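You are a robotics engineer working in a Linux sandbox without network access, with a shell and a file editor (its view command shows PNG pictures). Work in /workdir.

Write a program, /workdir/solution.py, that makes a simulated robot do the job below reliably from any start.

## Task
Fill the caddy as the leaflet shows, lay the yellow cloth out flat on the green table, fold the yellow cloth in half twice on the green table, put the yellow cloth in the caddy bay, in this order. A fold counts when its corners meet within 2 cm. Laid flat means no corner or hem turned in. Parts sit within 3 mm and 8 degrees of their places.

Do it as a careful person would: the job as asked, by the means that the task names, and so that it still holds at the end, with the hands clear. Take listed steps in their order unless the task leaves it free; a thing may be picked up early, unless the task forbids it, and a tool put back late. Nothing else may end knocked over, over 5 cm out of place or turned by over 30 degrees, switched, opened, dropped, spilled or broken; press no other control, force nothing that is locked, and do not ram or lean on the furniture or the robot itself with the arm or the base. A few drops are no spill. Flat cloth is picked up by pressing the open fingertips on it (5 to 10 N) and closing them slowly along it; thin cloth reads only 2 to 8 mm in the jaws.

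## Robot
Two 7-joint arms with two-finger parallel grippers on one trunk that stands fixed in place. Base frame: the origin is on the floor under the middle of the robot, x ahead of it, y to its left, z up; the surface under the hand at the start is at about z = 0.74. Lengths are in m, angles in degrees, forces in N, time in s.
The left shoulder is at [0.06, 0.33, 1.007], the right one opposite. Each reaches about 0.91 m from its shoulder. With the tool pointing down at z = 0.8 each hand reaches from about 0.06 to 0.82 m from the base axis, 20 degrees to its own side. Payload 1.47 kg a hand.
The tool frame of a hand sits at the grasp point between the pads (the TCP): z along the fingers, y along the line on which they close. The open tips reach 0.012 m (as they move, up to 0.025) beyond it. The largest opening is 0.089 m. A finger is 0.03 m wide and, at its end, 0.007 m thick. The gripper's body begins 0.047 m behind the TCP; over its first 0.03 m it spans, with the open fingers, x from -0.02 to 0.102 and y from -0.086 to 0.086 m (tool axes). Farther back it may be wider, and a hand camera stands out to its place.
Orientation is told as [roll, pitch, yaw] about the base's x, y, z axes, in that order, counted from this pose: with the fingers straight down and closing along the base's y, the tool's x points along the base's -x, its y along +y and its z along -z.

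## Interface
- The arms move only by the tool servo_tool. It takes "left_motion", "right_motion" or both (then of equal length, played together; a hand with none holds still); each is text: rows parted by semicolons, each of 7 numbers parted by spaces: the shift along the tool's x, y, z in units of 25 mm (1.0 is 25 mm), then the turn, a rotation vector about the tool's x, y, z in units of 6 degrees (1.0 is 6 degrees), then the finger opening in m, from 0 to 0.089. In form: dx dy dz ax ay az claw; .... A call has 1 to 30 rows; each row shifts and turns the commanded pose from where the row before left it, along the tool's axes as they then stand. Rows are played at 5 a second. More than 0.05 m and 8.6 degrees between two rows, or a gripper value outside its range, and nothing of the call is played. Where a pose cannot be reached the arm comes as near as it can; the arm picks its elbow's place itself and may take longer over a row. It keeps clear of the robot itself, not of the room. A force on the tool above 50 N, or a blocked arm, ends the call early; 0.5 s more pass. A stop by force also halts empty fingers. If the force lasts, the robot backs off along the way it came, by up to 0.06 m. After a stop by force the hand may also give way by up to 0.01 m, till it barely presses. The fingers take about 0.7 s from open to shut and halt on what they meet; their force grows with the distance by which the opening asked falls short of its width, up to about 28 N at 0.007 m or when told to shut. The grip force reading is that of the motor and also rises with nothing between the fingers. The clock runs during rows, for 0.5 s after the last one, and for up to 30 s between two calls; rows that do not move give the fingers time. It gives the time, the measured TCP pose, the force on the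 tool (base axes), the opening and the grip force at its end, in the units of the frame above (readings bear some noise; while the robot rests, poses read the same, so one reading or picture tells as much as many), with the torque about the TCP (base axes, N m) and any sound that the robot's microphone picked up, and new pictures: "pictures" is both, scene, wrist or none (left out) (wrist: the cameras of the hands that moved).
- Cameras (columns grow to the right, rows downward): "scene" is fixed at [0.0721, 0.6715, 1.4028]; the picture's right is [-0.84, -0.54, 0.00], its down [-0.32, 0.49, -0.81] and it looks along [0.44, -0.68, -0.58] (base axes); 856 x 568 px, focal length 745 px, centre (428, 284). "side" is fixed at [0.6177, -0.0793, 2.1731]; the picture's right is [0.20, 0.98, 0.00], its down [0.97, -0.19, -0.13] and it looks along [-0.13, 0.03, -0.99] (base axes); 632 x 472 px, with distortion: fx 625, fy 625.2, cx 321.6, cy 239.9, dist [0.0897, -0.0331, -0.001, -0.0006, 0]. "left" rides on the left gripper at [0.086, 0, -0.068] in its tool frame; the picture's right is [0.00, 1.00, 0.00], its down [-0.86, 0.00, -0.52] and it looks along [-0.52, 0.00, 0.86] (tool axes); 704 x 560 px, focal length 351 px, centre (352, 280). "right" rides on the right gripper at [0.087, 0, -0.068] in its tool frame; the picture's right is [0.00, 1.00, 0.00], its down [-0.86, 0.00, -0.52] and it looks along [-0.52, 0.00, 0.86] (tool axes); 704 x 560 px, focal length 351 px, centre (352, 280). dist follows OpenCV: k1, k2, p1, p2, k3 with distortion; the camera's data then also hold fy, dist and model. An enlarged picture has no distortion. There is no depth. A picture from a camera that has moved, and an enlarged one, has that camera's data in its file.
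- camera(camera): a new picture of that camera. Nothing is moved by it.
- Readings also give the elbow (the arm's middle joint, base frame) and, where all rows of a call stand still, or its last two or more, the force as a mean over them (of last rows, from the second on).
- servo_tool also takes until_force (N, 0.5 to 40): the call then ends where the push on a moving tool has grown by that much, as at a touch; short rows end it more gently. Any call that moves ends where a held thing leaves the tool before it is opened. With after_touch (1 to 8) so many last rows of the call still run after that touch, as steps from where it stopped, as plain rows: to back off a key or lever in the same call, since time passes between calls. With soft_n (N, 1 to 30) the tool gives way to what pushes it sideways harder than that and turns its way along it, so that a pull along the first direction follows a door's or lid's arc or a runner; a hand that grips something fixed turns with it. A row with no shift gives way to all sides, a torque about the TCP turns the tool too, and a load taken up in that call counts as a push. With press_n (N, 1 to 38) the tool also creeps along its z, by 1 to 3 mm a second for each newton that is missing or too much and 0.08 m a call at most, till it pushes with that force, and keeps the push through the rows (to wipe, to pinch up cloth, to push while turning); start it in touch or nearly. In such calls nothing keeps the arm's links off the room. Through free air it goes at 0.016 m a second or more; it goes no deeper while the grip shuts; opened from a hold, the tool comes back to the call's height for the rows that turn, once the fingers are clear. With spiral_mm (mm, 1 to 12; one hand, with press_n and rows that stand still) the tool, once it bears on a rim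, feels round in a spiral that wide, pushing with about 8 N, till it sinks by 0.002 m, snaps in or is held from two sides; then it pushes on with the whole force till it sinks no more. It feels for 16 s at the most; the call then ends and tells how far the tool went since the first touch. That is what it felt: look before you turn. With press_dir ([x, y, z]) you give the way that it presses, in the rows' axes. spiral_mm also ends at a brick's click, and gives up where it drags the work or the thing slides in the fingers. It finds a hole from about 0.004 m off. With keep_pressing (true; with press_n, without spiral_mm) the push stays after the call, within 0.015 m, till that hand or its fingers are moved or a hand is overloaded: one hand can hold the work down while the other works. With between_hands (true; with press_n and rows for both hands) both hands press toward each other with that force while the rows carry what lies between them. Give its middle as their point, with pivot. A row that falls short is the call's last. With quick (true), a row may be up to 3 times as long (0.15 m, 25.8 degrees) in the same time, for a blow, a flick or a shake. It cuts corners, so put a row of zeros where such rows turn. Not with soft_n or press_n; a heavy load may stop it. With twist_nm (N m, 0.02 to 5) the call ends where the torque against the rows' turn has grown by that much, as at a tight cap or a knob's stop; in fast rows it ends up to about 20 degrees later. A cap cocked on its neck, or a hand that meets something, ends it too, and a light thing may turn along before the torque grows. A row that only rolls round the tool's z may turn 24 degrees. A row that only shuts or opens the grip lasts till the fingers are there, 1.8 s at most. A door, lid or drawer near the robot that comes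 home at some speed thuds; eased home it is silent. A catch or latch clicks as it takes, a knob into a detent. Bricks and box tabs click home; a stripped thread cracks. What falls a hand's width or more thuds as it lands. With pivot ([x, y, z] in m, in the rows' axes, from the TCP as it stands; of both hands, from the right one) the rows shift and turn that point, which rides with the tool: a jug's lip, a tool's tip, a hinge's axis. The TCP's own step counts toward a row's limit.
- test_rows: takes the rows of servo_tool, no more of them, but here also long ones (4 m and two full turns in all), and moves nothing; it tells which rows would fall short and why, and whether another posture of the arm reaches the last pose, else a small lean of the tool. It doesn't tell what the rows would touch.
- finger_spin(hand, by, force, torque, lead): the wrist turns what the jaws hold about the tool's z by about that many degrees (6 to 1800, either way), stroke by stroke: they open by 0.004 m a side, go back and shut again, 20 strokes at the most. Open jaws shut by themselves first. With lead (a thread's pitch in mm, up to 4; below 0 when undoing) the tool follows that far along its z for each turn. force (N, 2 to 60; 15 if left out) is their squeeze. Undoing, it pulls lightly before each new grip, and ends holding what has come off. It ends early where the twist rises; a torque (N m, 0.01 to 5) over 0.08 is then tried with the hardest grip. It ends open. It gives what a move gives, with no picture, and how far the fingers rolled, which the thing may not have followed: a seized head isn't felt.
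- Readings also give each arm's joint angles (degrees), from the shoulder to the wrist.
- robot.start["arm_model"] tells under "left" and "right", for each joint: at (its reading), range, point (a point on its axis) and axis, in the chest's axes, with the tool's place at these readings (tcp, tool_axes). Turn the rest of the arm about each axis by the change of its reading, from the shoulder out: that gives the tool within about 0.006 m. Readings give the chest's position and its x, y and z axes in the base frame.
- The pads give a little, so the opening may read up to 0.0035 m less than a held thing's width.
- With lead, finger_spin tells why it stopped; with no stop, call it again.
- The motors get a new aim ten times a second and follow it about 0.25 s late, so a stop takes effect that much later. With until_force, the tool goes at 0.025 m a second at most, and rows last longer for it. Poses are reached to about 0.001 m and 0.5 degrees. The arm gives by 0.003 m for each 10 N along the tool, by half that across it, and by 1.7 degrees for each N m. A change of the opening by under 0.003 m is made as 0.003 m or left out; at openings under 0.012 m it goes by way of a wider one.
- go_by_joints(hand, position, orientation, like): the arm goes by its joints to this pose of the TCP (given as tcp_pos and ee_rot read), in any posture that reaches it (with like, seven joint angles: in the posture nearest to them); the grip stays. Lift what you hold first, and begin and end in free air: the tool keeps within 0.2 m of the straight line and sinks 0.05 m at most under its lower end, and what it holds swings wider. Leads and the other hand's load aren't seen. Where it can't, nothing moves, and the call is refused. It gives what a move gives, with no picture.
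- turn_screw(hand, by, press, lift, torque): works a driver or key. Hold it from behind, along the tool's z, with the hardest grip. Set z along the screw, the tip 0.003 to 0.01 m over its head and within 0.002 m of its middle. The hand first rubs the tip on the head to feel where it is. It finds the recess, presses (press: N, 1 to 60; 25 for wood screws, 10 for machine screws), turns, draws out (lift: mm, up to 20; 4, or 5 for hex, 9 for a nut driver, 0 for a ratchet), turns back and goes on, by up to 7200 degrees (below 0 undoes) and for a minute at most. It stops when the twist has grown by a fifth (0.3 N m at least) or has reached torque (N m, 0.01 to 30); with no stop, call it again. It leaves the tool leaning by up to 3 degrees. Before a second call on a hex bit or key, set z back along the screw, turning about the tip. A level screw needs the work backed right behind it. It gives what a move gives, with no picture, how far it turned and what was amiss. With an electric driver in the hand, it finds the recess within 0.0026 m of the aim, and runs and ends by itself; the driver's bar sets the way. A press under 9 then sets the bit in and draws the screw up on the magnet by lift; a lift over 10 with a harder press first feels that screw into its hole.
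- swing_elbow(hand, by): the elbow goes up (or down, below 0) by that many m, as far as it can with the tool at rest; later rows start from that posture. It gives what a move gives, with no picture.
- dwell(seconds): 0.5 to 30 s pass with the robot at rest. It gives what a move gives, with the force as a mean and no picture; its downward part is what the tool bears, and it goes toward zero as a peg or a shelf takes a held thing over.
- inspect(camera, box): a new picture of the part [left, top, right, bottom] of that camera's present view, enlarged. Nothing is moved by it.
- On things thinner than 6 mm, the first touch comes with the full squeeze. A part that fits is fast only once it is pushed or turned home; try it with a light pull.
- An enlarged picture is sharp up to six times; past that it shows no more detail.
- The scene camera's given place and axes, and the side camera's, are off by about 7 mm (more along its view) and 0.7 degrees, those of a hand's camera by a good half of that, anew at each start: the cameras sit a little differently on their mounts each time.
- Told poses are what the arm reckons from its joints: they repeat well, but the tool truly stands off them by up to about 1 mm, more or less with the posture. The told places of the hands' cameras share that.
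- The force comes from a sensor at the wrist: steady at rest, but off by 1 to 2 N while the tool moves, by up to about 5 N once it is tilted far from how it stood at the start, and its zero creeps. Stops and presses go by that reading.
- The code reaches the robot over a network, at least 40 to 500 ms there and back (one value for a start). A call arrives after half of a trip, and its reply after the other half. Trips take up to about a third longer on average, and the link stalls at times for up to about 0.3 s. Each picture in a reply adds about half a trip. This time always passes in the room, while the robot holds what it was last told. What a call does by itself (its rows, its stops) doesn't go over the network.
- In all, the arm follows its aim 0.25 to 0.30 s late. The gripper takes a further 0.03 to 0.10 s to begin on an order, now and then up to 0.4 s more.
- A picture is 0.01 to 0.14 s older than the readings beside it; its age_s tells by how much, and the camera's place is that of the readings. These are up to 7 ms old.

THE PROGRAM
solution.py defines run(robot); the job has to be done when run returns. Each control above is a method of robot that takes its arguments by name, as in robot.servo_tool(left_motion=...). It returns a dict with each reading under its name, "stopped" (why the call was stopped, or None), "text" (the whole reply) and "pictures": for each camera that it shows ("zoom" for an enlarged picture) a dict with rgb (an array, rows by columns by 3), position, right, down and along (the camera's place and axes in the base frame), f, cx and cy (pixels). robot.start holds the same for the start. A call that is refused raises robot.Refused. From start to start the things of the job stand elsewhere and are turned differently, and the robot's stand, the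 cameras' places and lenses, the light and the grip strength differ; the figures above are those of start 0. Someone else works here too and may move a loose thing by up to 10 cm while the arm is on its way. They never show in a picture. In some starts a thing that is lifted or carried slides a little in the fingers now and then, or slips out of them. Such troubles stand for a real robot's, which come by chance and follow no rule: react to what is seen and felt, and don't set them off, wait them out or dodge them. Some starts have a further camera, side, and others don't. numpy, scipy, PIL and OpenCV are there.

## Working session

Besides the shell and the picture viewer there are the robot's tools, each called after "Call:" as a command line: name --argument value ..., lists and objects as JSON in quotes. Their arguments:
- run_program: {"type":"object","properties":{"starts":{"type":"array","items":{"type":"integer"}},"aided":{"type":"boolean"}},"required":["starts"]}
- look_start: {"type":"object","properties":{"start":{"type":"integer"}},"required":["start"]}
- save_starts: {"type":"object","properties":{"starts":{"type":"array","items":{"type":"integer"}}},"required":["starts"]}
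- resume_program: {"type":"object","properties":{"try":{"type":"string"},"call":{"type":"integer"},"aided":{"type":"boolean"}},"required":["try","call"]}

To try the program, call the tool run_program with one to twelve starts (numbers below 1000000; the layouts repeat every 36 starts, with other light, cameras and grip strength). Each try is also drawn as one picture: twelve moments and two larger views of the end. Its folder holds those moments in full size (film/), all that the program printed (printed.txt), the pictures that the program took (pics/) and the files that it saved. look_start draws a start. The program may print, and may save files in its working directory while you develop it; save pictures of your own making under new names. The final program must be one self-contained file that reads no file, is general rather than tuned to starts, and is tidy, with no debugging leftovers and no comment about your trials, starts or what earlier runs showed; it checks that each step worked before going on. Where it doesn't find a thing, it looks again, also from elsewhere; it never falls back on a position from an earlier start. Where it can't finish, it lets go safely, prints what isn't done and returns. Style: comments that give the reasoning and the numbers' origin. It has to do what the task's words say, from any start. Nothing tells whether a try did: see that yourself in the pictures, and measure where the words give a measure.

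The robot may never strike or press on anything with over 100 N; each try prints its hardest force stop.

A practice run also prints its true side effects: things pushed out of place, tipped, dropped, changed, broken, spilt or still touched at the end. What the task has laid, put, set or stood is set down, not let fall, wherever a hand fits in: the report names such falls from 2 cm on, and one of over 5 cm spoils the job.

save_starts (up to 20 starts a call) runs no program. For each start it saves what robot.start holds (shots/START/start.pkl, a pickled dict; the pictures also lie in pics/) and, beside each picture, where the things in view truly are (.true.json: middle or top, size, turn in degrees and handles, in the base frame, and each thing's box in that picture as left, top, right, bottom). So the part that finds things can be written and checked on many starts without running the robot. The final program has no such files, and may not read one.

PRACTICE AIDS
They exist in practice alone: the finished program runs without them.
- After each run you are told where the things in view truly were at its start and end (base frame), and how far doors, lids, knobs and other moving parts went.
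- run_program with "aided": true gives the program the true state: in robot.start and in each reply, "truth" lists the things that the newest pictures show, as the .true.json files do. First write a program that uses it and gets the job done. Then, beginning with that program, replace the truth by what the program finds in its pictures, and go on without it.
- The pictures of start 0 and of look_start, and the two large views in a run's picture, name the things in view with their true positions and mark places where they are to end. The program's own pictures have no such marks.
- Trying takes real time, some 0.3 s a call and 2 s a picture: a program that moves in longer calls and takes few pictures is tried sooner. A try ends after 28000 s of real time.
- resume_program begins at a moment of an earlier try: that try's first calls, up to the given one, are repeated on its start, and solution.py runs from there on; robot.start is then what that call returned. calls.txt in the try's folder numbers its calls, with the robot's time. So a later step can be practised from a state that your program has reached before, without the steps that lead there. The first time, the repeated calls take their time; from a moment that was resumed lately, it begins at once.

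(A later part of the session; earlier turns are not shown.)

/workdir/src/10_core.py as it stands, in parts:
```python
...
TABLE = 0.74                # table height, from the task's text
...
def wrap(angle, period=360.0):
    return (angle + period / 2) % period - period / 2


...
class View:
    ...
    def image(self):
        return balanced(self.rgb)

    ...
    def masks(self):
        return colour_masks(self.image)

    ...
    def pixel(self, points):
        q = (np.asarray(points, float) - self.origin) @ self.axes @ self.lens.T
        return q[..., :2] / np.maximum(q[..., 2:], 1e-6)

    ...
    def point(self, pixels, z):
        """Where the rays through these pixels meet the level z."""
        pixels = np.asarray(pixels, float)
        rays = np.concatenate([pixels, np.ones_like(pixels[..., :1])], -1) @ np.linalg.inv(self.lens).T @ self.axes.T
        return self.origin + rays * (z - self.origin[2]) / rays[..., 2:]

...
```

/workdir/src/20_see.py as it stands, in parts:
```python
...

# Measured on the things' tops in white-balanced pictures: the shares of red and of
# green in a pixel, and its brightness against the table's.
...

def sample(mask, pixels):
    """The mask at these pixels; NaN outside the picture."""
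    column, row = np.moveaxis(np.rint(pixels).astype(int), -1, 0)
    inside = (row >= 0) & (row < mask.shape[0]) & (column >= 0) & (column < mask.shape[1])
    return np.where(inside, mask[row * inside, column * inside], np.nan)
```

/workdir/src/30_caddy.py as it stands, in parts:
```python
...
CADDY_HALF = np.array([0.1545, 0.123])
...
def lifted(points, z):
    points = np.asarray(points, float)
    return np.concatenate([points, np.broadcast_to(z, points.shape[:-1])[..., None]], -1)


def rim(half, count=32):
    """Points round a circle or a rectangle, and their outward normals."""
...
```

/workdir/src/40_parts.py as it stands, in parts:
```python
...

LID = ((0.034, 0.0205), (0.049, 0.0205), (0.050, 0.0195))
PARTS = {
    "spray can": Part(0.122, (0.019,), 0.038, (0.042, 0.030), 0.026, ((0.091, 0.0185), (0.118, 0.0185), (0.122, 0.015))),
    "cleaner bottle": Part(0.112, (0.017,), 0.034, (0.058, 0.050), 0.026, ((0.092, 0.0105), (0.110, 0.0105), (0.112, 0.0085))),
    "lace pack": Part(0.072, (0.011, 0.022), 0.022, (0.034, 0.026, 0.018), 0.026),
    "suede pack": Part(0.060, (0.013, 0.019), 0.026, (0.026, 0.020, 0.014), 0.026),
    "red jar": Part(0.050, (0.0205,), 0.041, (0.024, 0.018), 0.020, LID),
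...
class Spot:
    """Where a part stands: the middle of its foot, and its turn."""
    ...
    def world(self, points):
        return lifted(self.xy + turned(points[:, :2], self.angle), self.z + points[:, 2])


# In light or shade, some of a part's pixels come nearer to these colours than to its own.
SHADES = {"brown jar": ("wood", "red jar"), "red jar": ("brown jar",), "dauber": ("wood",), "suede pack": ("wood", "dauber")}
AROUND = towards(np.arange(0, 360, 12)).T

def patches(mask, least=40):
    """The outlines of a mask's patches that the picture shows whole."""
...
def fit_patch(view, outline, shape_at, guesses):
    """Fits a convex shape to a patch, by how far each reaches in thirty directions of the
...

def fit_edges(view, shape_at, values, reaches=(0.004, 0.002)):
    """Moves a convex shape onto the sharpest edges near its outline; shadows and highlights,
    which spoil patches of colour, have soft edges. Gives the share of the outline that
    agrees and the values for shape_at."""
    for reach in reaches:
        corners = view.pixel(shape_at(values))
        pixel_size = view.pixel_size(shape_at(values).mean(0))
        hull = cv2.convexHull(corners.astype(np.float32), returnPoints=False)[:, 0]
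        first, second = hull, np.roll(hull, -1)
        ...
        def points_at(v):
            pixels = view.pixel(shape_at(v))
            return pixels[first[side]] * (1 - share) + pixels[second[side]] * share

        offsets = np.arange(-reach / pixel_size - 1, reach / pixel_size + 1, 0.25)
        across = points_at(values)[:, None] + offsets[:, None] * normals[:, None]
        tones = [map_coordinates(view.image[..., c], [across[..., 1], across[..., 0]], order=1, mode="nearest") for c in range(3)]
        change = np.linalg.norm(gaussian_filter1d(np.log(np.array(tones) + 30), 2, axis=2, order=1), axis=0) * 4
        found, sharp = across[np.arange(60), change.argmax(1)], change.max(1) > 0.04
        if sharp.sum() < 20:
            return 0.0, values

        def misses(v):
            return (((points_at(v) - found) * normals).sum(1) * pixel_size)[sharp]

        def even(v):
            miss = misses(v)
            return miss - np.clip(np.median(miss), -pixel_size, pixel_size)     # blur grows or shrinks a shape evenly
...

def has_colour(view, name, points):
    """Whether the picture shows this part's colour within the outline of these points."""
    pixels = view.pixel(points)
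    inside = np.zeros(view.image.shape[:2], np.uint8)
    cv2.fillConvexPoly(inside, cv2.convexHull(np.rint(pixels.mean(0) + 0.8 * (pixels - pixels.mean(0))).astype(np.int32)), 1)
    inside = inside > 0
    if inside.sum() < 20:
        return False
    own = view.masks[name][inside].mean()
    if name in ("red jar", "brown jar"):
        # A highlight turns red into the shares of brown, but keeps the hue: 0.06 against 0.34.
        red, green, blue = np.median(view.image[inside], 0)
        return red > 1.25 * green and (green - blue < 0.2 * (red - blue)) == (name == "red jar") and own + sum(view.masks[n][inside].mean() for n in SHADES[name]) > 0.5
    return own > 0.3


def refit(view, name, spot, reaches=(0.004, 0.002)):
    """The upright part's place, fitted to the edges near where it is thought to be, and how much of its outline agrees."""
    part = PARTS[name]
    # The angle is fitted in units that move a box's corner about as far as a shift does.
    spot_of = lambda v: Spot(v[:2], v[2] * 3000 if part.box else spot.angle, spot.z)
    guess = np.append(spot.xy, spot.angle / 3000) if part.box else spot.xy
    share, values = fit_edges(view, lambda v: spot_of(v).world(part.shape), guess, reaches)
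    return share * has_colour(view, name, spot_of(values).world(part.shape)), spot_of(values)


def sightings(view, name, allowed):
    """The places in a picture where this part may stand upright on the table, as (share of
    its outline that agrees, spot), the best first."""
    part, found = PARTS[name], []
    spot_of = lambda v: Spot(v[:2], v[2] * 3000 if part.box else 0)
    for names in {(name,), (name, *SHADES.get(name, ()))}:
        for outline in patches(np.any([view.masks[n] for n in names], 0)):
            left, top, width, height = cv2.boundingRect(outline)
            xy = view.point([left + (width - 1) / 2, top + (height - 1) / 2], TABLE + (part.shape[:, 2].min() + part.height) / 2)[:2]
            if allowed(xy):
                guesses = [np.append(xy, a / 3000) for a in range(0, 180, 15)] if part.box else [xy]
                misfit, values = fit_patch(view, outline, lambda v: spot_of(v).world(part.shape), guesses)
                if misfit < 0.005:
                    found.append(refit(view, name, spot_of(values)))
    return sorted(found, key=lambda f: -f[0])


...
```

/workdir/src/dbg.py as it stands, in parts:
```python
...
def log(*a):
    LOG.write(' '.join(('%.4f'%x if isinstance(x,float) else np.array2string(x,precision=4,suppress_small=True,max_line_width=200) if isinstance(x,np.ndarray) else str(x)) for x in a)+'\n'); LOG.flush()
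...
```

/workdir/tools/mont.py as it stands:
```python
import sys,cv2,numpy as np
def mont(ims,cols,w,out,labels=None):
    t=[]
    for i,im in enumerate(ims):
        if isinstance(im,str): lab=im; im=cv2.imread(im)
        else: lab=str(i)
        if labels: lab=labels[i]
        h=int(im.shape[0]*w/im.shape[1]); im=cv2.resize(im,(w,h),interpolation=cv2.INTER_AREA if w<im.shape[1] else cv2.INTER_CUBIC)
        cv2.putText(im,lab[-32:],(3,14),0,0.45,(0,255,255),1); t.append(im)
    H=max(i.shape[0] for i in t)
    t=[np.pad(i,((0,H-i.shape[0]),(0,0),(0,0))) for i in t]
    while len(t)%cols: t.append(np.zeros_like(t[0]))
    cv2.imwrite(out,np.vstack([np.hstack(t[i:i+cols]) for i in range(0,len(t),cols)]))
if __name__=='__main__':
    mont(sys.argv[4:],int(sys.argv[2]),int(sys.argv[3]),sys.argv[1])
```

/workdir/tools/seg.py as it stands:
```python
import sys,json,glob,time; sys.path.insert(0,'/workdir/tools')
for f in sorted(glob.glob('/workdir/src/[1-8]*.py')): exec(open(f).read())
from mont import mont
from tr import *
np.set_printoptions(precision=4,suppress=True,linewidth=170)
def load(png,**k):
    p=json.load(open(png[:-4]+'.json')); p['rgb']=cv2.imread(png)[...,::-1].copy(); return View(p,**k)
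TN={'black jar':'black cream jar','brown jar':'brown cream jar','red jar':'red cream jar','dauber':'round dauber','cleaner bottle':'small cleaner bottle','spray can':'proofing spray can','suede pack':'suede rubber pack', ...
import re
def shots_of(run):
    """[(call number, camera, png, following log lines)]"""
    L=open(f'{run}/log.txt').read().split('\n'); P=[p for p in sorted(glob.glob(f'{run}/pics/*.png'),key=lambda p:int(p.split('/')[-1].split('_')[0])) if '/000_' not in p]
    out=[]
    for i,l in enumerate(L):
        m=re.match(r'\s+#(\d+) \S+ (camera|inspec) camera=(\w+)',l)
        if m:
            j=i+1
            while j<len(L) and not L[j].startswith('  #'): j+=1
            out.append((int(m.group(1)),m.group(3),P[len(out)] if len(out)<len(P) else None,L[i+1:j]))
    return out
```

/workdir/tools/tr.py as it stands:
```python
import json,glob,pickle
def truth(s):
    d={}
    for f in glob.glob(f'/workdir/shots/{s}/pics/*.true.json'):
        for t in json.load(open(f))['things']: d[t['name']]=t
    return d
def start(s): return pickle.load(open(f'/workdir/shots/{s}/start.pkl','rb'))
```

View /workdir/v/a.png

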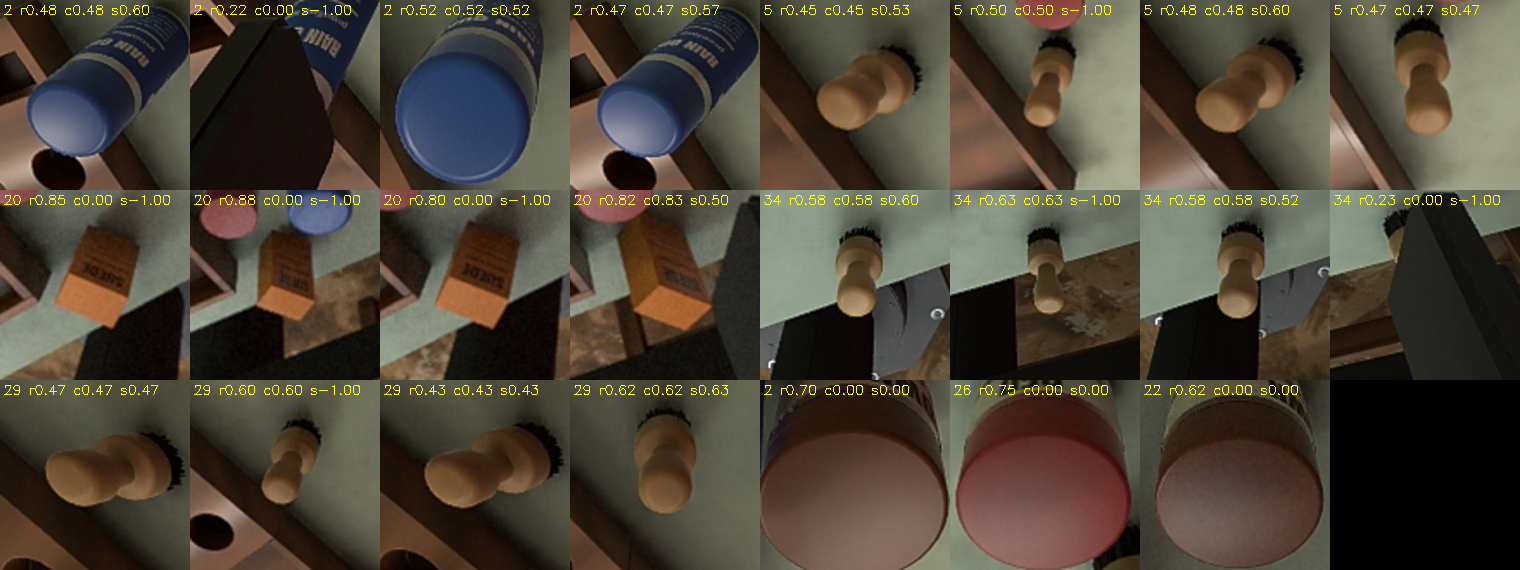

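```bash
cd /workdir; cat > tools/gather.py <<'E'
# dataset: right-camera views with calibrated mounts and the parts that still stand at their start places
exec(open('/workdir/tools/seg.py').read())
import pickle
D=[]
for run in sorted(glob.glob('runs/01[12]_*')):
    s=int(run.split('start')[1]); T=truth(s); txt=open(run+'/log.txt').read()
    mount=np.array(re.search(r'CAL right \[.*?\].*?\[(.*?)\]',txt).group(1).split(),float)
    gone=set(); near=None
    if s==2: gone_at={'spray can':60,'lace pack':60}
    for k,(n,c,p,ls) in enumerate(shots_of(run)):
        if c!='right' or k<7 or p is None: continue
        for l in ls:
            m=re.match(r'\s*(grip|INHAND|DONE|CADDY) ([a-z]+ (?:jar|pack|can|bottle)|dauber)',l)
            if m: gone.add(m.group(2))
            if run.endswith('011_start1') and n>105: gone|={'red jar','brown jar'}
            if s==12 and n>124: gone.add('brown jar')
            if s==2 and n>55: gone|={'spray can','lace pack'}
            if s==29 and n>55: gone|={'dauber'}
        if any(re.match(r'\s*(grip|INHAND|DONE|CADDY|PUT|SPIRAL)',l) for l in ls): continue
        kind='survey'; want=None
        for l in ls:
            m=re.match(r'\s*(see|hover) ([a-z]+ (?:jar|pack|can|bottle)|dauber)',l)
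            if m: kind,want=m.groups()
        D.append(dict(s=s,png=p,mount=mount,kind=kind,want=want,C=np.array(T['wooden caddy']['centre'][:2]),parts={n_:(T[TN[n_]]['centre'],T[TN[n_]]['yaw']-90) for n_ in PARTS if n_ not in gone}))
pickle.dump(D,open('/tmp/D.pkl','wb')); print(len(D))
E
python3 tools/gather.py; cat > /tmp/h.py <<'E'
exec(open('/workdir/tools/seg.py').read())
import pickle,collections
D=pickle.load(open('/tmp/D.pkl','rb')); S=collections.defaultdict(list)
def hsv(c):
    r,g,b=(c/np.array([1.08,1,0.92])).T; x,y=2*r-g-b,3**.5*(g-b); return np.degrees(np.arctan2(y,x)),np.hypot(x,y)/2/(np.max([r,g,b],0)+5),(r+g+b)/340
for d in D:
    v=load(d['png'],mount=d['mount'])
    for n,(c,a) in d['parts'].items():
        P=PARTS[n]; top=np.array([c[0],c[1],TABLE+P.height]); u=v.pixel(top)
        if not(30<u[0]<674 and 30<u[1]<310): continue
        if fit_edges(v,lambda q:Spot(q,a).world(P.shape),np.array(c[:2]))[0]<0.55: continue
        r=min(P.half[0],P.shape[P.shape[:,2]>P.height-0.005,0].max())*0.6
        px=v.pixel(top+lifted(np.vstack([rim((r,),12)[0],rim((r/2,),6)[0]]),0)).round().astype(int)
        S[n].append(np.ravel(hsv(np.median(v.image[px[:,1],px[:,0]],0))))
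    px=v.pixel(np.array([[*(d['C']+(0.093,y)),0.776] for y in(0.0615,0,-0.0615,-0.115)])).round().astype(int)
    for u in px:
        if 30<u[0]<674 and 30<u[1]<310: S['wood'].append(np.ravel(hsv(v.image[u[1],u[0]])))
    t=v.image[v.masks['table']][::997]; S['table']+=list(np.array(hsv(t)).T)
for n,x in S.items():
    x=np.array(x); m=np.median(x[:,0]); x[:,0]=m+wrap(x[:,0]-m); print('%-15s %4d'%(n,len(x)),*[np.percentile(x[:,i],[1,10,50,90,99]).round(0 if i==0 else 2) for i in range(3)])
E
python3 /tmp/h.py
```

```text
459
cleaner bottle    49 [164. 165. 166. 167. 167.] [0.34 0.38 0.52 0.55 0.56] [0.53 0.65 0.73 0.97 1.04]
lace pack         95 [-101.  -99.  -95.  -91.  -89.] [0.26 0.29 0.34 0.37 0.38] [0.49 0.65 0.79 0.9  0.95]
suede pack        95 [27. 28. 29. 30. 31.] [0.49 0.54 0.63 0.68 0.7 ] [0.69 0.79 0.88 1.05 1.09]
brown jar        135 [16. 18. 20. 22. 23.] [0.15 0.22 0.47 0.55 0.58] [0.34 0.38 0.49 0.79 0.97]
table           84347 [ 73. 103. 119. 130. 168.] [0.07 0.11 0.12 0.14 0.17] [0.49 0.73 0.99 1.22 1.51]
spray can         45 [-140. -139. -138. -137. -136.] [0.41 0.45 0.57 0.59 0.6 ] [0.54 0.59 0.7  0.91 0.96]
wood             279 [ 8. 23. 25. 28. 46.] [0.03 0.14 0.31 0.47 0.56] [0.28 0.42 0.69 1.06 1.42]
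black jar        108 [-13.  -4.  69. 175. 204.] [0.01 0.03 0.05 0.11 0.18] [0.23 0.27 0.34 0.57 0.83]
dauber           107 [34. 35. 36. 39. 41.] [0.24 0.31 0.4  0.43 0.45] [0.71 0.82 0.95 1.15 1.24]
red jar          145 [0. 1. 2. 3. 4.] [0.3  0.44 0.62 0.67 0.7 ] [0.38 0.5  0.58 0.8  1.06]
```

```bash
cd /workdir; for s in 5 20 22 34 9; do echo == $s; grep -E 'CADDY|PUT' runs/012_start$s/log.txt | python3 -c "
import sys,re
L=sys.stdin.read().strip().split('\n')
for a,b in zip(L[::2],L[1::2]):
    a=re.sub(r'(\.\d)\d+',r'\1',a); print(re.sub(r'\s+',' ',a[8:]),'|',re.sub(r'\s+',' ',re.sub(r'\[.*?\] ','',b[7:],1))[:62])
"; done; grep -h 'PLAN suede' runs/012_start32/log.txt;  grep -h DONE runs/012_*/log.txt | awk '{print $(NF-5)}' | sort -n | head -30 | tr '\n' ' '
```

```text
== 5
.7 0.3] held [0.7 0.8] 0.1 0.0 89.1 | cleaner bottle short 0.0004 off[0.1 0.3 0.2] tilt0 yaw171.0
 [0.7 0.4] held [0.7 0.8] 0.0 0.0 62.8 | spray can short 0.0006 off[0.5 0.7 0.4] tilt1 yaw163.0
 [0.5 0.3] held [0.7 0.8] -0.0 0.0 59.7 | suede pack short 0.0262 off[ 0.1 -0.2 0. ] tilt0 yaw90.0
 [0.9 0.5] held [1.7 0.8] -0.2 0.0 16.0 | lace pack short 0.0261 off[-0.1 -0.1 -0.1] tilt0 yaw90.0
 [1.1 0.4] held [1.7 0.8] -0.2 0.0 40.3 | black jar short 0.0183 off[-0.1 -0. 0.2] tilt0 yaw159.0
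 [0.5 0.7] held [1.7 0.8] -0.2 0.0 28.9 | brown jar short 0.0008 off[1.1 1. 0.7] tilt0 yaw30.0
 [0.2 1.6] held [1.7 0.8] -0.3 0.0 8.1 | red jar short 0.0174 off[0.1 0.4 0.2] tilt0 yaw130.0
== 20
0.1 0.6] held [0.2 0.8] 0.1 0.0 63.8 | cleaner bottle short 0.0249 off[-2.2 1.3 0.9] tilt0 yaw-146.0
 [0.5 0.6] held [ 0.2 -2.1] -0.5 -1.0 71.0 | spray can short -0.0003 off[-0.7 1.2 -0.3] tilt0 yaw142.0
 [0.5 0.6] held [ 0.2 -2.1] -0.5 -1.0 18.5 | lace pack short 0.0257 off[-0.5 0.8 -0.3] tilt0 yaw90.0
 [-0.4 1.0] held [ 0.2 -1.1] -1.1 -1.0 44.0 | black jar short 0.0083 off[0.3 0.3 3.3] tilt0 yaw71.0
 [-0.0 0.5] held [ 1.2 -1.1] -0.8 -1.0 34.0 | brown jar short -0.0002 off[ 0.4 1. -0.2] tilt0 yaw156.0
 [0.1 0.9] held [ 1.2 -1.1] -1.0 -1.0 28.5 | red jar short 0.0192 off[-0.3 0.8 0.1] tilt0 yaw25.0
 [0.2 0.8] held [ 1.2 -1.1] -0.9 -1.0 39.4 | dauber short 0.0202 off[0.1 1.7 0.2] tilt2 yaw18.0
== 22
0.1 -0.7] held [ 0.0 -0.7] -0.1 0.0 36.3 | cleaner bottle short 0.0005 off[ 0.5 -0.5 0.4] tilt0 yaw1.0
 [-0.1 -1.0 ] held [ 0.0 -0.7] -0.1 0.0 44.5 | spray can short -0.0000 off[-0.5 -0.8 -0.1] tilt0 yaw-72.0
 [-0.3 -0.5] held [ 0.0 -0.7] -0.0 0.0 60.2 | suede pack short 0.0030 off[-0.1 -1.6 2.9] tilt0 yaw90.0
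 [-0.1 -0.2] held [ 0.0 -0.7] -0.1 0.0 14.9 | lace pack short 0.0006 off[ 0.1 -0.5 0.5] tilt0 yaw90.0
 [ 0.4 -0.9] held [ 0.0 -0.7] 0.0 0.0 42.4 | black jar short 0.0008 off[-0.5 -0.3 0.7] tilt0 yaw-73.0
 [-0.0 -1.0] held [ 0.0 -0.7] 0.0 0.0 43.9 | red jar short 0.0006 off[-0.1 -0.3 0.5] tilt0 yaw-126.0
 [-0.0 -0.5] held [ 0.0 -0.7] 0.0 0.0 18.2 | dauber short 0.0006 off[-0.8 -0.9 0.5] tilt0 yaw-57.0
== 34
0.5 -1.5] held [ 0.9 -1.1] 0.0 0.0 88.1 | cleaner bottle short -0.0001 off[ 0. -1. -0.1] tilt0 yaw-168.0
 [ 0.8 -1.1] held [ 0.9 -1.1] -0.0 0.0 68.3 | spray can short 0.0001 off[ 1.2 -1.1 0. ] tilt0 yaw122.0
 [ 0.6 -1.4] held [ 0.9 -1.1] -0.0 0.0 47.4 | suede pack short 0.0004 off[ 0.3 -1.5 0.3] tilt0 yaw90.0
 [ 0.9 -0.5 ] held [ 0.9 -1.1] -0.4 0.0 10.5 | lace pack short 0.0001 off[ 0.8 -1.1 0. ] tilt0 yaw-90.0
 [ 0.9 -1.1] held [ 0.9 -1.1] -0.0 0.0 41.0 | black jar short 0.0005 off[ 1.5 -1.2 0.4] tilt0 yaw7.0
 [ 0.6 -1.4] held [ 0.9 -1.1] 0.0 0.0 34.1 | brown jar short 0.0011 off[ 1.5 -0.3 1. ] tilt0 yaw143.0
 [ 0.0 -1.2] held [ 0.9 -1.1] 0.0 0.0 16.7 | red jar short 0.0012 off[ 1.1 -0.2 1.1] tilt0 yaw-83.0
== 9
0.5 -0.6] held [ 0.0 -0.6] -0.0 0.0 88.8 | cleaner bottle short 0.0070 off[ 0.5 -1.2 6.8] tilt0 yaw-154.0
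 [-0.2 -0.7] held [ 0.0 -0.6] -0.1 0.0 64.6 | spray can short -0.0001 off[ 0.1 -0.7 -0.3] tilt0 yaw-63.0
 [ 0.0 -0.1] held [ 0.0 -0.6] -0.2 0.0 54.5 | suede pack short 0.0050 off[-0.2 -0.8 4.8] tilt1 yaw-90.0
 [-0.0 -0.5] held [ 0.0 -0.6] 0.0 0.0 18.5 | lace pack short 0.0001 off[-0.3 -0.3 -0.1] tilt0 yaw-90.0
 [-0.2 -0.6] held [ 0.0 -0.6] -0.0 0.0 44.8 | black jar short 0.0002 off[ 0.5 -0.7 0.1] tilt0 yaw166.0
 [ 0.0 -1.1] held [ 0.0 -0.6] 0.0 0.0 31.6 | brown jar short 0.0001 off[-0.2 -1.5 -0. ] tilt0 yaw0.0
 [ 0.2 -0.5] held [ 0.0 -0.6] 0.1 0.0 9.0 | red jar short 0.0016 off[-0.1 -0.3 1.4] tilt0 yaw145.0
 [-0.4 -1.0] held [ 0.0 -0.6] -0.0 0.0 18.1 | dauber short 0.0003 off[-0.3 -0.6 0.2] tilt0 yaw-47.0
PLAN suede pack 0.0085 0.0260 -40 -101.5130 -270.0832
PLAN suede pack 0.0093 0.0260 -40 -105.7283 -270.0832
PLAN suede pack 0.0093 0.0260 -40 -104.6981 -270.0832
PLAN suede pack 0.0093 0.0260 -40 -103.9741 -270.0832
0.00 0.43 0.45 0.47 0.53 0.53 0.53 0.57 0.57 0.58 0.58 0.60 0.62 0.62 0.62 0.62 0.63 0.63 0.65 0.65 0.65 0.65 0.65 0.67 0.67 0.67 0.67 0.67 0.68 0.68 <string>:5: DeprecationWarning: 'count' is passed as positional argument
<string>:5: DeprecationWarning: 'count' is passed as positional argument
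<string>:5: DeprecationWarning: 'count' is passed as positional argument
<string>:5: DeprecationWarning: 'count' is passed as positional argument
<string>:5: DeprecationWarning: 'count' is passed as positional argument
```

```bash
cd /workdir; python3 - <<'E'
s=open('src/20_see.py').read()
a=s.index("# Measured on the things"); b=s.index("def sample")
s=s[:a]+'''# Measured on the things' tops in white-balanced pictures. A highlight makes a colour paler but
# keeps its hue, which stayed within 3 degrees (5 on the lace pack) in every light.
# For each: the hue, the hues allowed to each side, and the least and the most saturation.
COLOURS = {
    "red jar": (2, 8, 0.2, 1), "brown jar": (20, 6, 0.12, 0.7), "suede pack": (30, 6, 0.45, 1),
    "dauber": (37, 7, 0.2, 0.6), "table": (115, 45, 0.06, 0.25), "cleaner bottle": (166, 14, 0.27, 1),
    "spray can": (222, 14, 0.25, 1), "lace pack": (265, 22, 0.15, 1),
}
TABLE_TINT = np.array([1.0, 1.06, 0.85]) / 2.91     # the green table's share of red, green and blue
WHITE = np.float32([1.08, 1.0, 0.92])               # paper and highlights, once the table has that tint


def balanced(rgb, blur=0.8):
    """The picture with its colour cast taken out and the table's brightness set to 340
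    (summed over red, green and blue); the green table serves as the grey card."""
    image = cv2.GaussianBlur(rgb.astype(np.float32), (0, 0), blur)
    flat = image[::4, ::4].reshape(-1, 3)
    flat = flat[flat[:, 1] > 45]
    share = flat / flat.sum(1, keepdims=True)
    tint, level = TABLE_TINT, 340.0
    for radius in (0.06, 0.04, 0.02):
        near = (np.linalg.norm(share - tint, axis=1) < radius) & (share[:, 1] > share[:, [0, 2]].mean(1) + 0.02)
        if near.sum() > 100:
            tint, level = np.median(share[near], 0), np.median(flat[near].sum(1))
    return image * (TABLE_TINT / tint * 340.0 / level).astype(np.float32)


def yellowness(image):
    """About 0.27 on the cloth, 0.07 on the table, 0.12 on the floor and 0.14 on the caddy."""
    return (image[..., 1] - image[..., 2]) / (image.sum(2) + 20)


def colour_masks(image):
    """For each known colour, the pixels that have it."""
    red, green, blue = np.moveaxis(image / WHITE, -1, 0)
    x, y = 2 * red - green - blue, 3 ** 0.5 * (green - blue)
    hue, light = np.degrees(np.arctan2(y, x)), (red + green + blue) / 340
    saturation = np.hypot(x, y) / 2 / (np.maximum(red, np.maximum(green, blue)) + 5)
    masks = {name: (np.abs(wrap(hue - h)) < span) & (saturation > least) & (saturation < most)
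             for name, (h, span, least, most) in COLOURS.items()}
    grey = ~masks["table"] & (saturation < 0.2)
    masks.update({"black jar": grey & (light < 0.85), "paper": grey & (light > 0.6)})
    return masks


'''+s[b:]
open('src/20_see.py','w').write(s)
s=open('src/40_parts.py').read()
a=s.index("# In light or shade, some"); b=s.index("AROUND =")
s=s[:a]+s[b:]
a=s.index("def has_colour"); b=s.index("def refit")
s=s[:a]+'''def has_colour(view, name, spot):
    """Whether the picture shows this part's colour on its top."""
    part = PARTS[name]
    top = part.shape[part.shape[:, 2] == part.height]
    pixels = view.pixel(spot.world(np.vstack([top * (k, k, 1) for k in (0.2, 0.4, 0.6, 0.8)])))
    colours = [sample(view.image[..., c], pixels) for c in range(3)]
    return not np.isnan(colours).any() and bool(colour_masks(np.median(colours, 1))[name])


'''+s[b:]
s=s.replace("has_colour(view, name, spot_of(values).world(part.shape))","has_colour(view, name, spot_of(values))")
a=s.index("    for names in {(name,)"); b=s.index("    return sorted(found")
s=s[:a]+'''    for outline in patches(view.masks[name]):
        left, top, width, height = cv2.boundingRect(outline)
        xy = view.point([left + (width - 1) / 2, top + (height - 1) / 2], TABLE + (part.shape[:, 2].min() + part.height) / 2)[:2]
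        if allowed(xy):
            guesses = [np.append(xy, a / 3000) for a in range(0, 180, 15)] if part.box else [xy]
            misfit, values = fit_patch(view, outline, lambda v: spot_of(v).world(part.shape), guesses)
            if misfit < 0.007:
                found.append(refit(view, name, spot_of(values), (0.003 + misfit, 0.003, 0.002)))
'''+s[b:]
open('src/40_parts.py','w').write(s)
E
cat > /tmp/m.py <<'E'
exec(open('/workdir/tools/seg.py').read())
import pickle
D=pickle.load(open('/tmp/D.pkl','rb'))
def ev(name,variants):
    items=[]
    for d in D:
        if name in d['parts'] and d['kind']!='see':
            v=load(d['png'],mount=d['mount']); c=d['parts'][name][0]; u=v.pixel(np.array(c)+[0,0,0.03])
            if 60<u[0]<640 and 60<u[1]<300: items.append((v,np.array(c[:2])))
        if len(items)>=25: break
    for r in variants:
        sh=np.vstack([lifted(rim((q,),24)[0],z) for z,q in r]); o=[fit_edges(v,lambda q:Spot(q).world(sh),c) for v,c in items]
        print(name,r,np.percentile([x[0] for x in o],[10,50]).round(2),'%.1f'%np.median([1000*np.linalg.norm(x[1]-c) for x,(v,c) in zip(o,items)]))
ev('spray can',[((z,r),(0.118,r),(0.122,0.015)) for z in(0.0,0.088,0.091,0.094) for r in(0.0185,)]+[((0.091,r),(zz,r),(0.122,rr)) for r,zz,rr in((0.019,0.118,0.016),(0.018,0.119,0.016),(0.0185,0.12,0.017),(0.0175,0.119,0.015))])
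ev('brown jar',[((z,0.0205),(0.049,0.0205),(0.05,0.0195)) for z in(0,0.032,0.034,0.036,0.038)])
ev('black jar',[((z,0.0205),(0.049,0.0205),(0.05,0.0195)) for z in(0,0.030,0.036)])
E
python3 /tmp/m.py
```

```text
spray can ((0.0, 0.0185), (0.118, 0.0185), (0.122, 0.015)) [0.53 0.67] 1.2
spray can ((0.088, 0.0185), (0.118, 0.0185), (0.122, 0.015)) [0.45 0.63] 1.2
spray can ((0.091, 0.0185), (0.118, 0.0185), (0.122, 0.015)) [0.46 0.85] 1.4
spray can ((0.094, 0.0185), (0.118, 0.0185), (0.122, 0.015)) [0.64 0.75] 0.6
spray can ((0.091, 0.019), (0.118, 0.019), (0.122, 0.016)) [0.45 0.65] 1.1
spray can ((0.091, 0.018), (0.119, 0.018), (0.122, 0.016)) [0.57 0.8 ] 1.0
spray can ((0.091, 0.0185), (0.12, 0.0185), (0.122, 0.017)) [0.64 0.73] 0.9
spray can ((0.091, 0.0175), (0.119, 0.0175), (0.122, 0.015)) [0.53 0.85] 1.0
brown jar ((0, 0.0205), (0.049, 0.0205), (0.05, 0.0195)) [0.67 0.73] 0.9
brown jar ((0.032, 0.0205), (0.049, 0.0205), (0.05, 0.0195)) [0.75 0.88] 0.9
brown jar ((0.034, 0.0205), (0.049, 0.0205), (0.05, 0.0195)) [0.71 0.85] 0.8
brown jar ((0.036, 0.0205), (0.049, 0.0205), (0.05, 0.0195)) [0.7 0.8] 0.7
brown jar ((0.038, 0.0205), (0.049, 0.0205), (0.05, 0.0195)) [0.55 0.75] 0.8
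black jar ((0, 0.0205), (0.049, 0.0205), (0.05, 0.0195)) [0.61 0.72] 1.0
black jar ((0.03, 0.0205), (0.049, 0.0205), (0.05, 0.0195)) [0.82 0.92] 1.0
black jar ((0.036, 0.0205), (0.049, 0.0205), (0.05, 0.0195)) [0.63 0.75] 0.9
```

```bash
cd /workdir; sed -i 's/((0.091, 0.0185), (0.118, 0.0185), (0.122, 0.015))/((0.093, 0.018), (0.119, 0.018), (0.122, 0.016))/; s/LID = ((0.034/LID = ((0.032/' src/40_parts.py
cat > /tmp/e2.py <<'E'
exec(open('/workdir/tools/seg.py').read())
import pickle,collections
D=pickle.load(open('/tmp/D.pkl','rb')); half=int(sys.argv[1]); out=[]
for i,d in enumerate(D):
    if i%2!=half: continue
    v=load(d['png'],mount=d['mount']); C=d['C']; t0=time.time()
    allowed=lambda xy: np.any(np.abs(xy-C)>CADDY_HALF) and C[0]-0.21<xy[0]<C[0]+0.25 and C[1]-0.51<xy[1]<C[1]+0.1
    for n,(c,a) in d['parts'].items():
        if d['kind']=='hover':
            if n==d['want']: sh,sp=refit(v,n,Spot(c,a)); out.append(('hover',n,sh,np.linalg.norm(sp.xy-c[:2]),d['png']))
            continue
        f=sightings(v,n,allowed); u=v.pixel(np.array(c)+[0,0,0.02]); vis=50<u[0]<654 and 50<u[1]<300
        good=[x for x in f if np.linalg.norm(x[1].xy-c[:2])<0.015]; bad=[x for x in f if np.linalg.norm(x[1].xy-c[:2])>=0.015]
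        if vis: out.append(('near' if d['want']==n else 'far',n,good[0][0] if good else 0,np.linalg.norm(good[0][1].xy-c[:2]) if good else 0,d['png']))
        if bad: out.append(('false',n,bad[0][0],0,d['png']))
pickle.dump(out,open(f'/tmp/out{half}.pkl','wb'))
E
cat > /tmp/e3.py <<'E'
import pickle,numpy as np
O=pickle.load(open('/tmp/out0.pkl','rb'))+pickle.load(open('/tmp/out1.pkl','rb'))
for n in sorted({o[1] for o in O}):
    g=lambda k:np.array([o[2] for o in O if o[0]==k and o[1]==n]+[0]*(k=='false'))
    print('%-15s near min %.2f %.2f | hover min %.2f | far n%d >0.45: %.2f | false top'%(n,*np.sort(g('near'))[:2],g('hover').min(),len(g('far')),np.mean(g('far')>0.45)),np.sort(g('false'))[::-1][:6].round(2),'maxerr %.1f'%(1000*max(o[3] for o in O if o[0]=='near' and o[1]==n)))
print([(o[0],o[1],round(o[2],2),o[4][5:]) for o in O if o[0] in('near','hover') and o[2]<(0.75 if o[0]=='near' else 0.45) or o[0]=='false' and o[2]>0.7])
E
time (python3 /tmp/e2.py 0 & python3 /tmp/e2.py 1; wait); python3 /tmp/e3.py
```

```text
black jar       near min 0.00 0.00 | hover min 0.00 | far n74 >0.45: 0.74 | false top [0.62 0.55 0.55 0.53 0.52 0.52] maxerr 1.9
brown jar       near min 0.78 0.78 | hover min 0.68 | far n92 >0.45: 0.99 | false top [0.53 0.5  0.48 0.47 0.43 0.42] maxerr 2.1
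cleaner bottle  near min 0.47 0.72 | hover min 0.82 | far n35 >0.45: 1.00 | false top [0.57 0.52 0.52 0.52 0.5  0.48] maxerr 1.8
dauber          near min 0.62 0.68 | hover min 0.57 | far n96 >0.45: 0.92 | false top [0.45 0.37 0.35 0.35 0.35 0.33] maxerr 1.3
lace pack       near min 0.00 0.73 | hover min 0.90 | far n67 >0.45: 0.72 | false top [0. 0.] maxerr 1.6
red jar         near min 0.75 0.82 | hover min 0.73 | far n100 >0.45: 1.00 | false top [0.55 0.53 0.48 0.48 0.47 0.47] maxerr 1.4
spray can       near min 0.63 0.82 | hover min 0.52 | far n44 >0.45: 0.93 | false top [0.5  0.47 0.47 0.45 0.43 0.42] maxerr 1.5
suede pack      near min 0.00 0.00 | hover min 0.90 | far n63 >0.45: 0.98 | false top [0.33 0.  ] maxerr 2.0
[('near', 'lace pack', 0, '011_start31/pics/108_right.png'), ('near', 'dauber', np.float64(0.68), '011_start31/pics/191_right.png'), ('near', 'dauber', np.float64(0.62), '011_start31/pics/204_right.png'), ('hover', 'black jar', np.float64(0.0), '012_start29/pics/132_right.png'), ('near', 'lace pack', np.float64(0.73), '011_start12/pics/095_right.png'), ('near', 'black jar', 0, '011_start12/pics/120_right.png'), ('near', 'dauber', np.float64(0.7), '011_start12/pics/201_right.png'), ('near', 'spray can', np.float64(0.63), '011_start31/pics/058_right.png'), ('near', 'suede pack', 0, '011_start31/pics/078_right.png'), ('near', 'suede pack', 0, '011_start31/pics/102_right.png'), ('near', 'cleaner bottle', np.float64(0.47), '012_start16/pics/032_right.png'), ('near', 'cleaner bottle', np.float64(0.72), '012_start20/pics/037_right.png'), ('near', 'black jar', np.float64(0.0), '012_start29/pics/117_right.png'), ('near', 'black jar', np.float64(0.0), '012_start29/pics/127_right.png'), ('near', 'black jar', 0, '012_start3/pics/122_right.png')]
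real	0m30.312s
user	0m56.135s
sys	0m1.151s
```

```bash
cd /workdir; cat > /tmp/a.py <<'E'
exec(open('/workdir/tools/seg.py').read())
ims=[]
L=[('lace pack','011_start31/pics/108'),('black jar','011_start12/pics/120'),('cleaner bottle','012_start16/pics/032'),('black jar','012_start29/pics/117'),('black jar','012_start3/pics/122'),('black jar','012_start29/pics/132')]
for n,p in L:
    v=load('runs/'+p+'_right.png'); ims.append(v.rgb[0:330,190:520,::-1].copy())
for n,p in L:
    v=load('runs/'+p+'_right.png'); ims.append(np.dstack([v.masks[n][0:330,190:520]*255]*3).astype(np.uint8))
mont(ims,6,240,'v/a.png')
E
python3 /tmp/a.py
```

```text
(no output)
```

View /workdir/v/a.png

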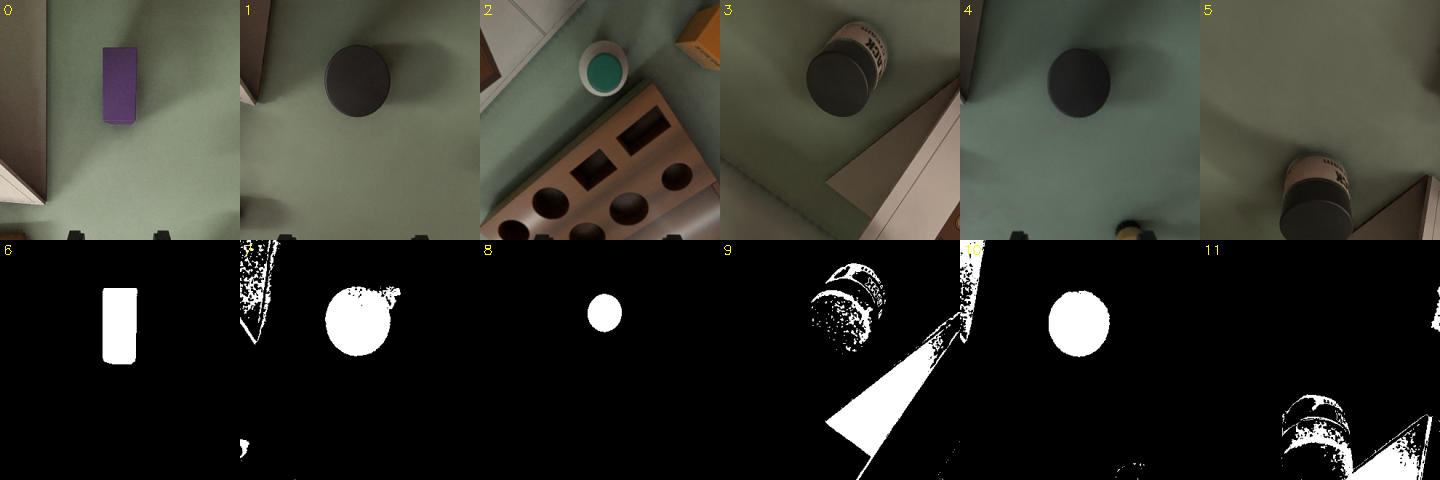

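```bash
cd /workdir; python3 - <<'E'
s=open('src/20_see.py').read()
s=s.replace('''    grey = ~masks["table"] & (saturation < 0.2)
    masks.update({"black jar": grey & (light < 0.85), "paper": grey & (light > 0.6)})''','''    # The black lid mirrors the lamp (then it is grey) or the table (then it is a dark green).
    grey = (~masks["table"] | (saturation < 0.08) | (light < 0.45)) & (saturation < 0.2)
    masks.update({"black jar": grey & (light < 0.85), "paper": grey & (light > 0.6)})''')
open('src/20_see.py','w').write(s)
s=open('src/40_parts.py').read()
s=s.replace("def fit_edges(view, shape_at, values, reaches=(0.004, 0.002)):","def fit_edges(view, mask, shape_at, values, reaches):")
s=s.replace('''        found, sharp = across[np.arange(60), change.argmax(1)], change.max(1) > 0.04
''','''        # An edge with the part's own colour just inside it goes before others.
        own = sample(mask, across - 2 * normals[:, None]) > 0
        found, sharp = across[np.arange(60), (change * (1 + 2 * own)).argmax(1)], change.max(1) > 0.04
''')
s=s.replace("fit_edges(view, lambda v: spot_of(v).world(part.shape), guess, reaches)","fit_edges(view, view.masks[name], lambda v: spot_of(v).world(part.shape), guess, reaches)")
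open('src/40_parts.py','w').write(s)
E
sed -i 's/C\[0\]+0.25/C[0]+0.33/' /tmp/e2.py
python3 - <<'E'
import cv2,numpy as np
h=cv2.convexHull(np.float32([[0,0],[1,0],[1,1],[0,1]]),returnPoints=False)[:,0]; print(h)
E
(python3 /tmp/e2.py 0 & python3 /tmp/e2.py 1; wait); python3 /tmp/e3.py | sed 's/np.float64//g'
```

```text
[0 1 2 3]
black jar       near min 0.72 0.80 | hover min 0.73 | far n74 >0.45: 0.84 | false top [0.55 0.53 0.52 0.52 0.52 0.52] maxerr 1.9
brown jar       near min 0.78 0.78 | hover min 0.65 | far n92 >0.45: 0.98 | false top [0.57 0.5  0.5  0.43 0.42 0.4 ] maxerr 2.1
cleaner bottle  near min 0.87 0.92 | hover min 0.73 | far n35 >0.45: 1.00 | false top [0.55 0.55 0.55 0.52 0.52 0.52] maxerr 1.7
dauber          near min 0.65 0.65 | hover min 0.60 | far n96 >0.45: 0.93 | false top [0.42 0.37 0.37 0.37 0.37 0.37] maxerr 1.7
lace pack       near min 0.83 0.87 | hover min 0.90 | far n67 >0.45: 0.75 | false top [0] maxerr 1.9
red jar         near min 0.75 0.82 | hover min 0.78 | far n100 >0.45: 1.00 | false top [0.57 0.52 0.52 0.5  0.48 0.45] maxerr 1.4
spray can       near min 0.78 0.83 | hover min 0.70 | far n44 >0.45: 0.93 | false top [0.48 0.48 0.47 0.43 0.43 0.42] maxerr 1.4
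suede pack      near min 0.00 0.00 | hover min 0.88 | far n63 >0.45: 0.98 | false top [0.45 0.27 0.25 0.   0.  ] maxerr 2.0
[('near', 'dauber', (0.65), '011_start31/pics/191_right.png'), ('near', 'dauber', (0.65), '011_start31/pics/204_right.png'), ('near', 'dauber', (0.73), '012_start20/pics/180_right.png'), ('near', 'dauber', (0.73), '011_start1/pics/185_right.png'), ('near', 'dauber', (0.7), '011_start12/pics/201_right.png'), ('near', 'suede pack', 0, '011_start31/pics/078_right.png'), ('near', 'suede pack', 0, '011_start31/pics/102_right.png'), ('near', 'black jar', (0.72), '012_start29/pics/127_right.png')]
```

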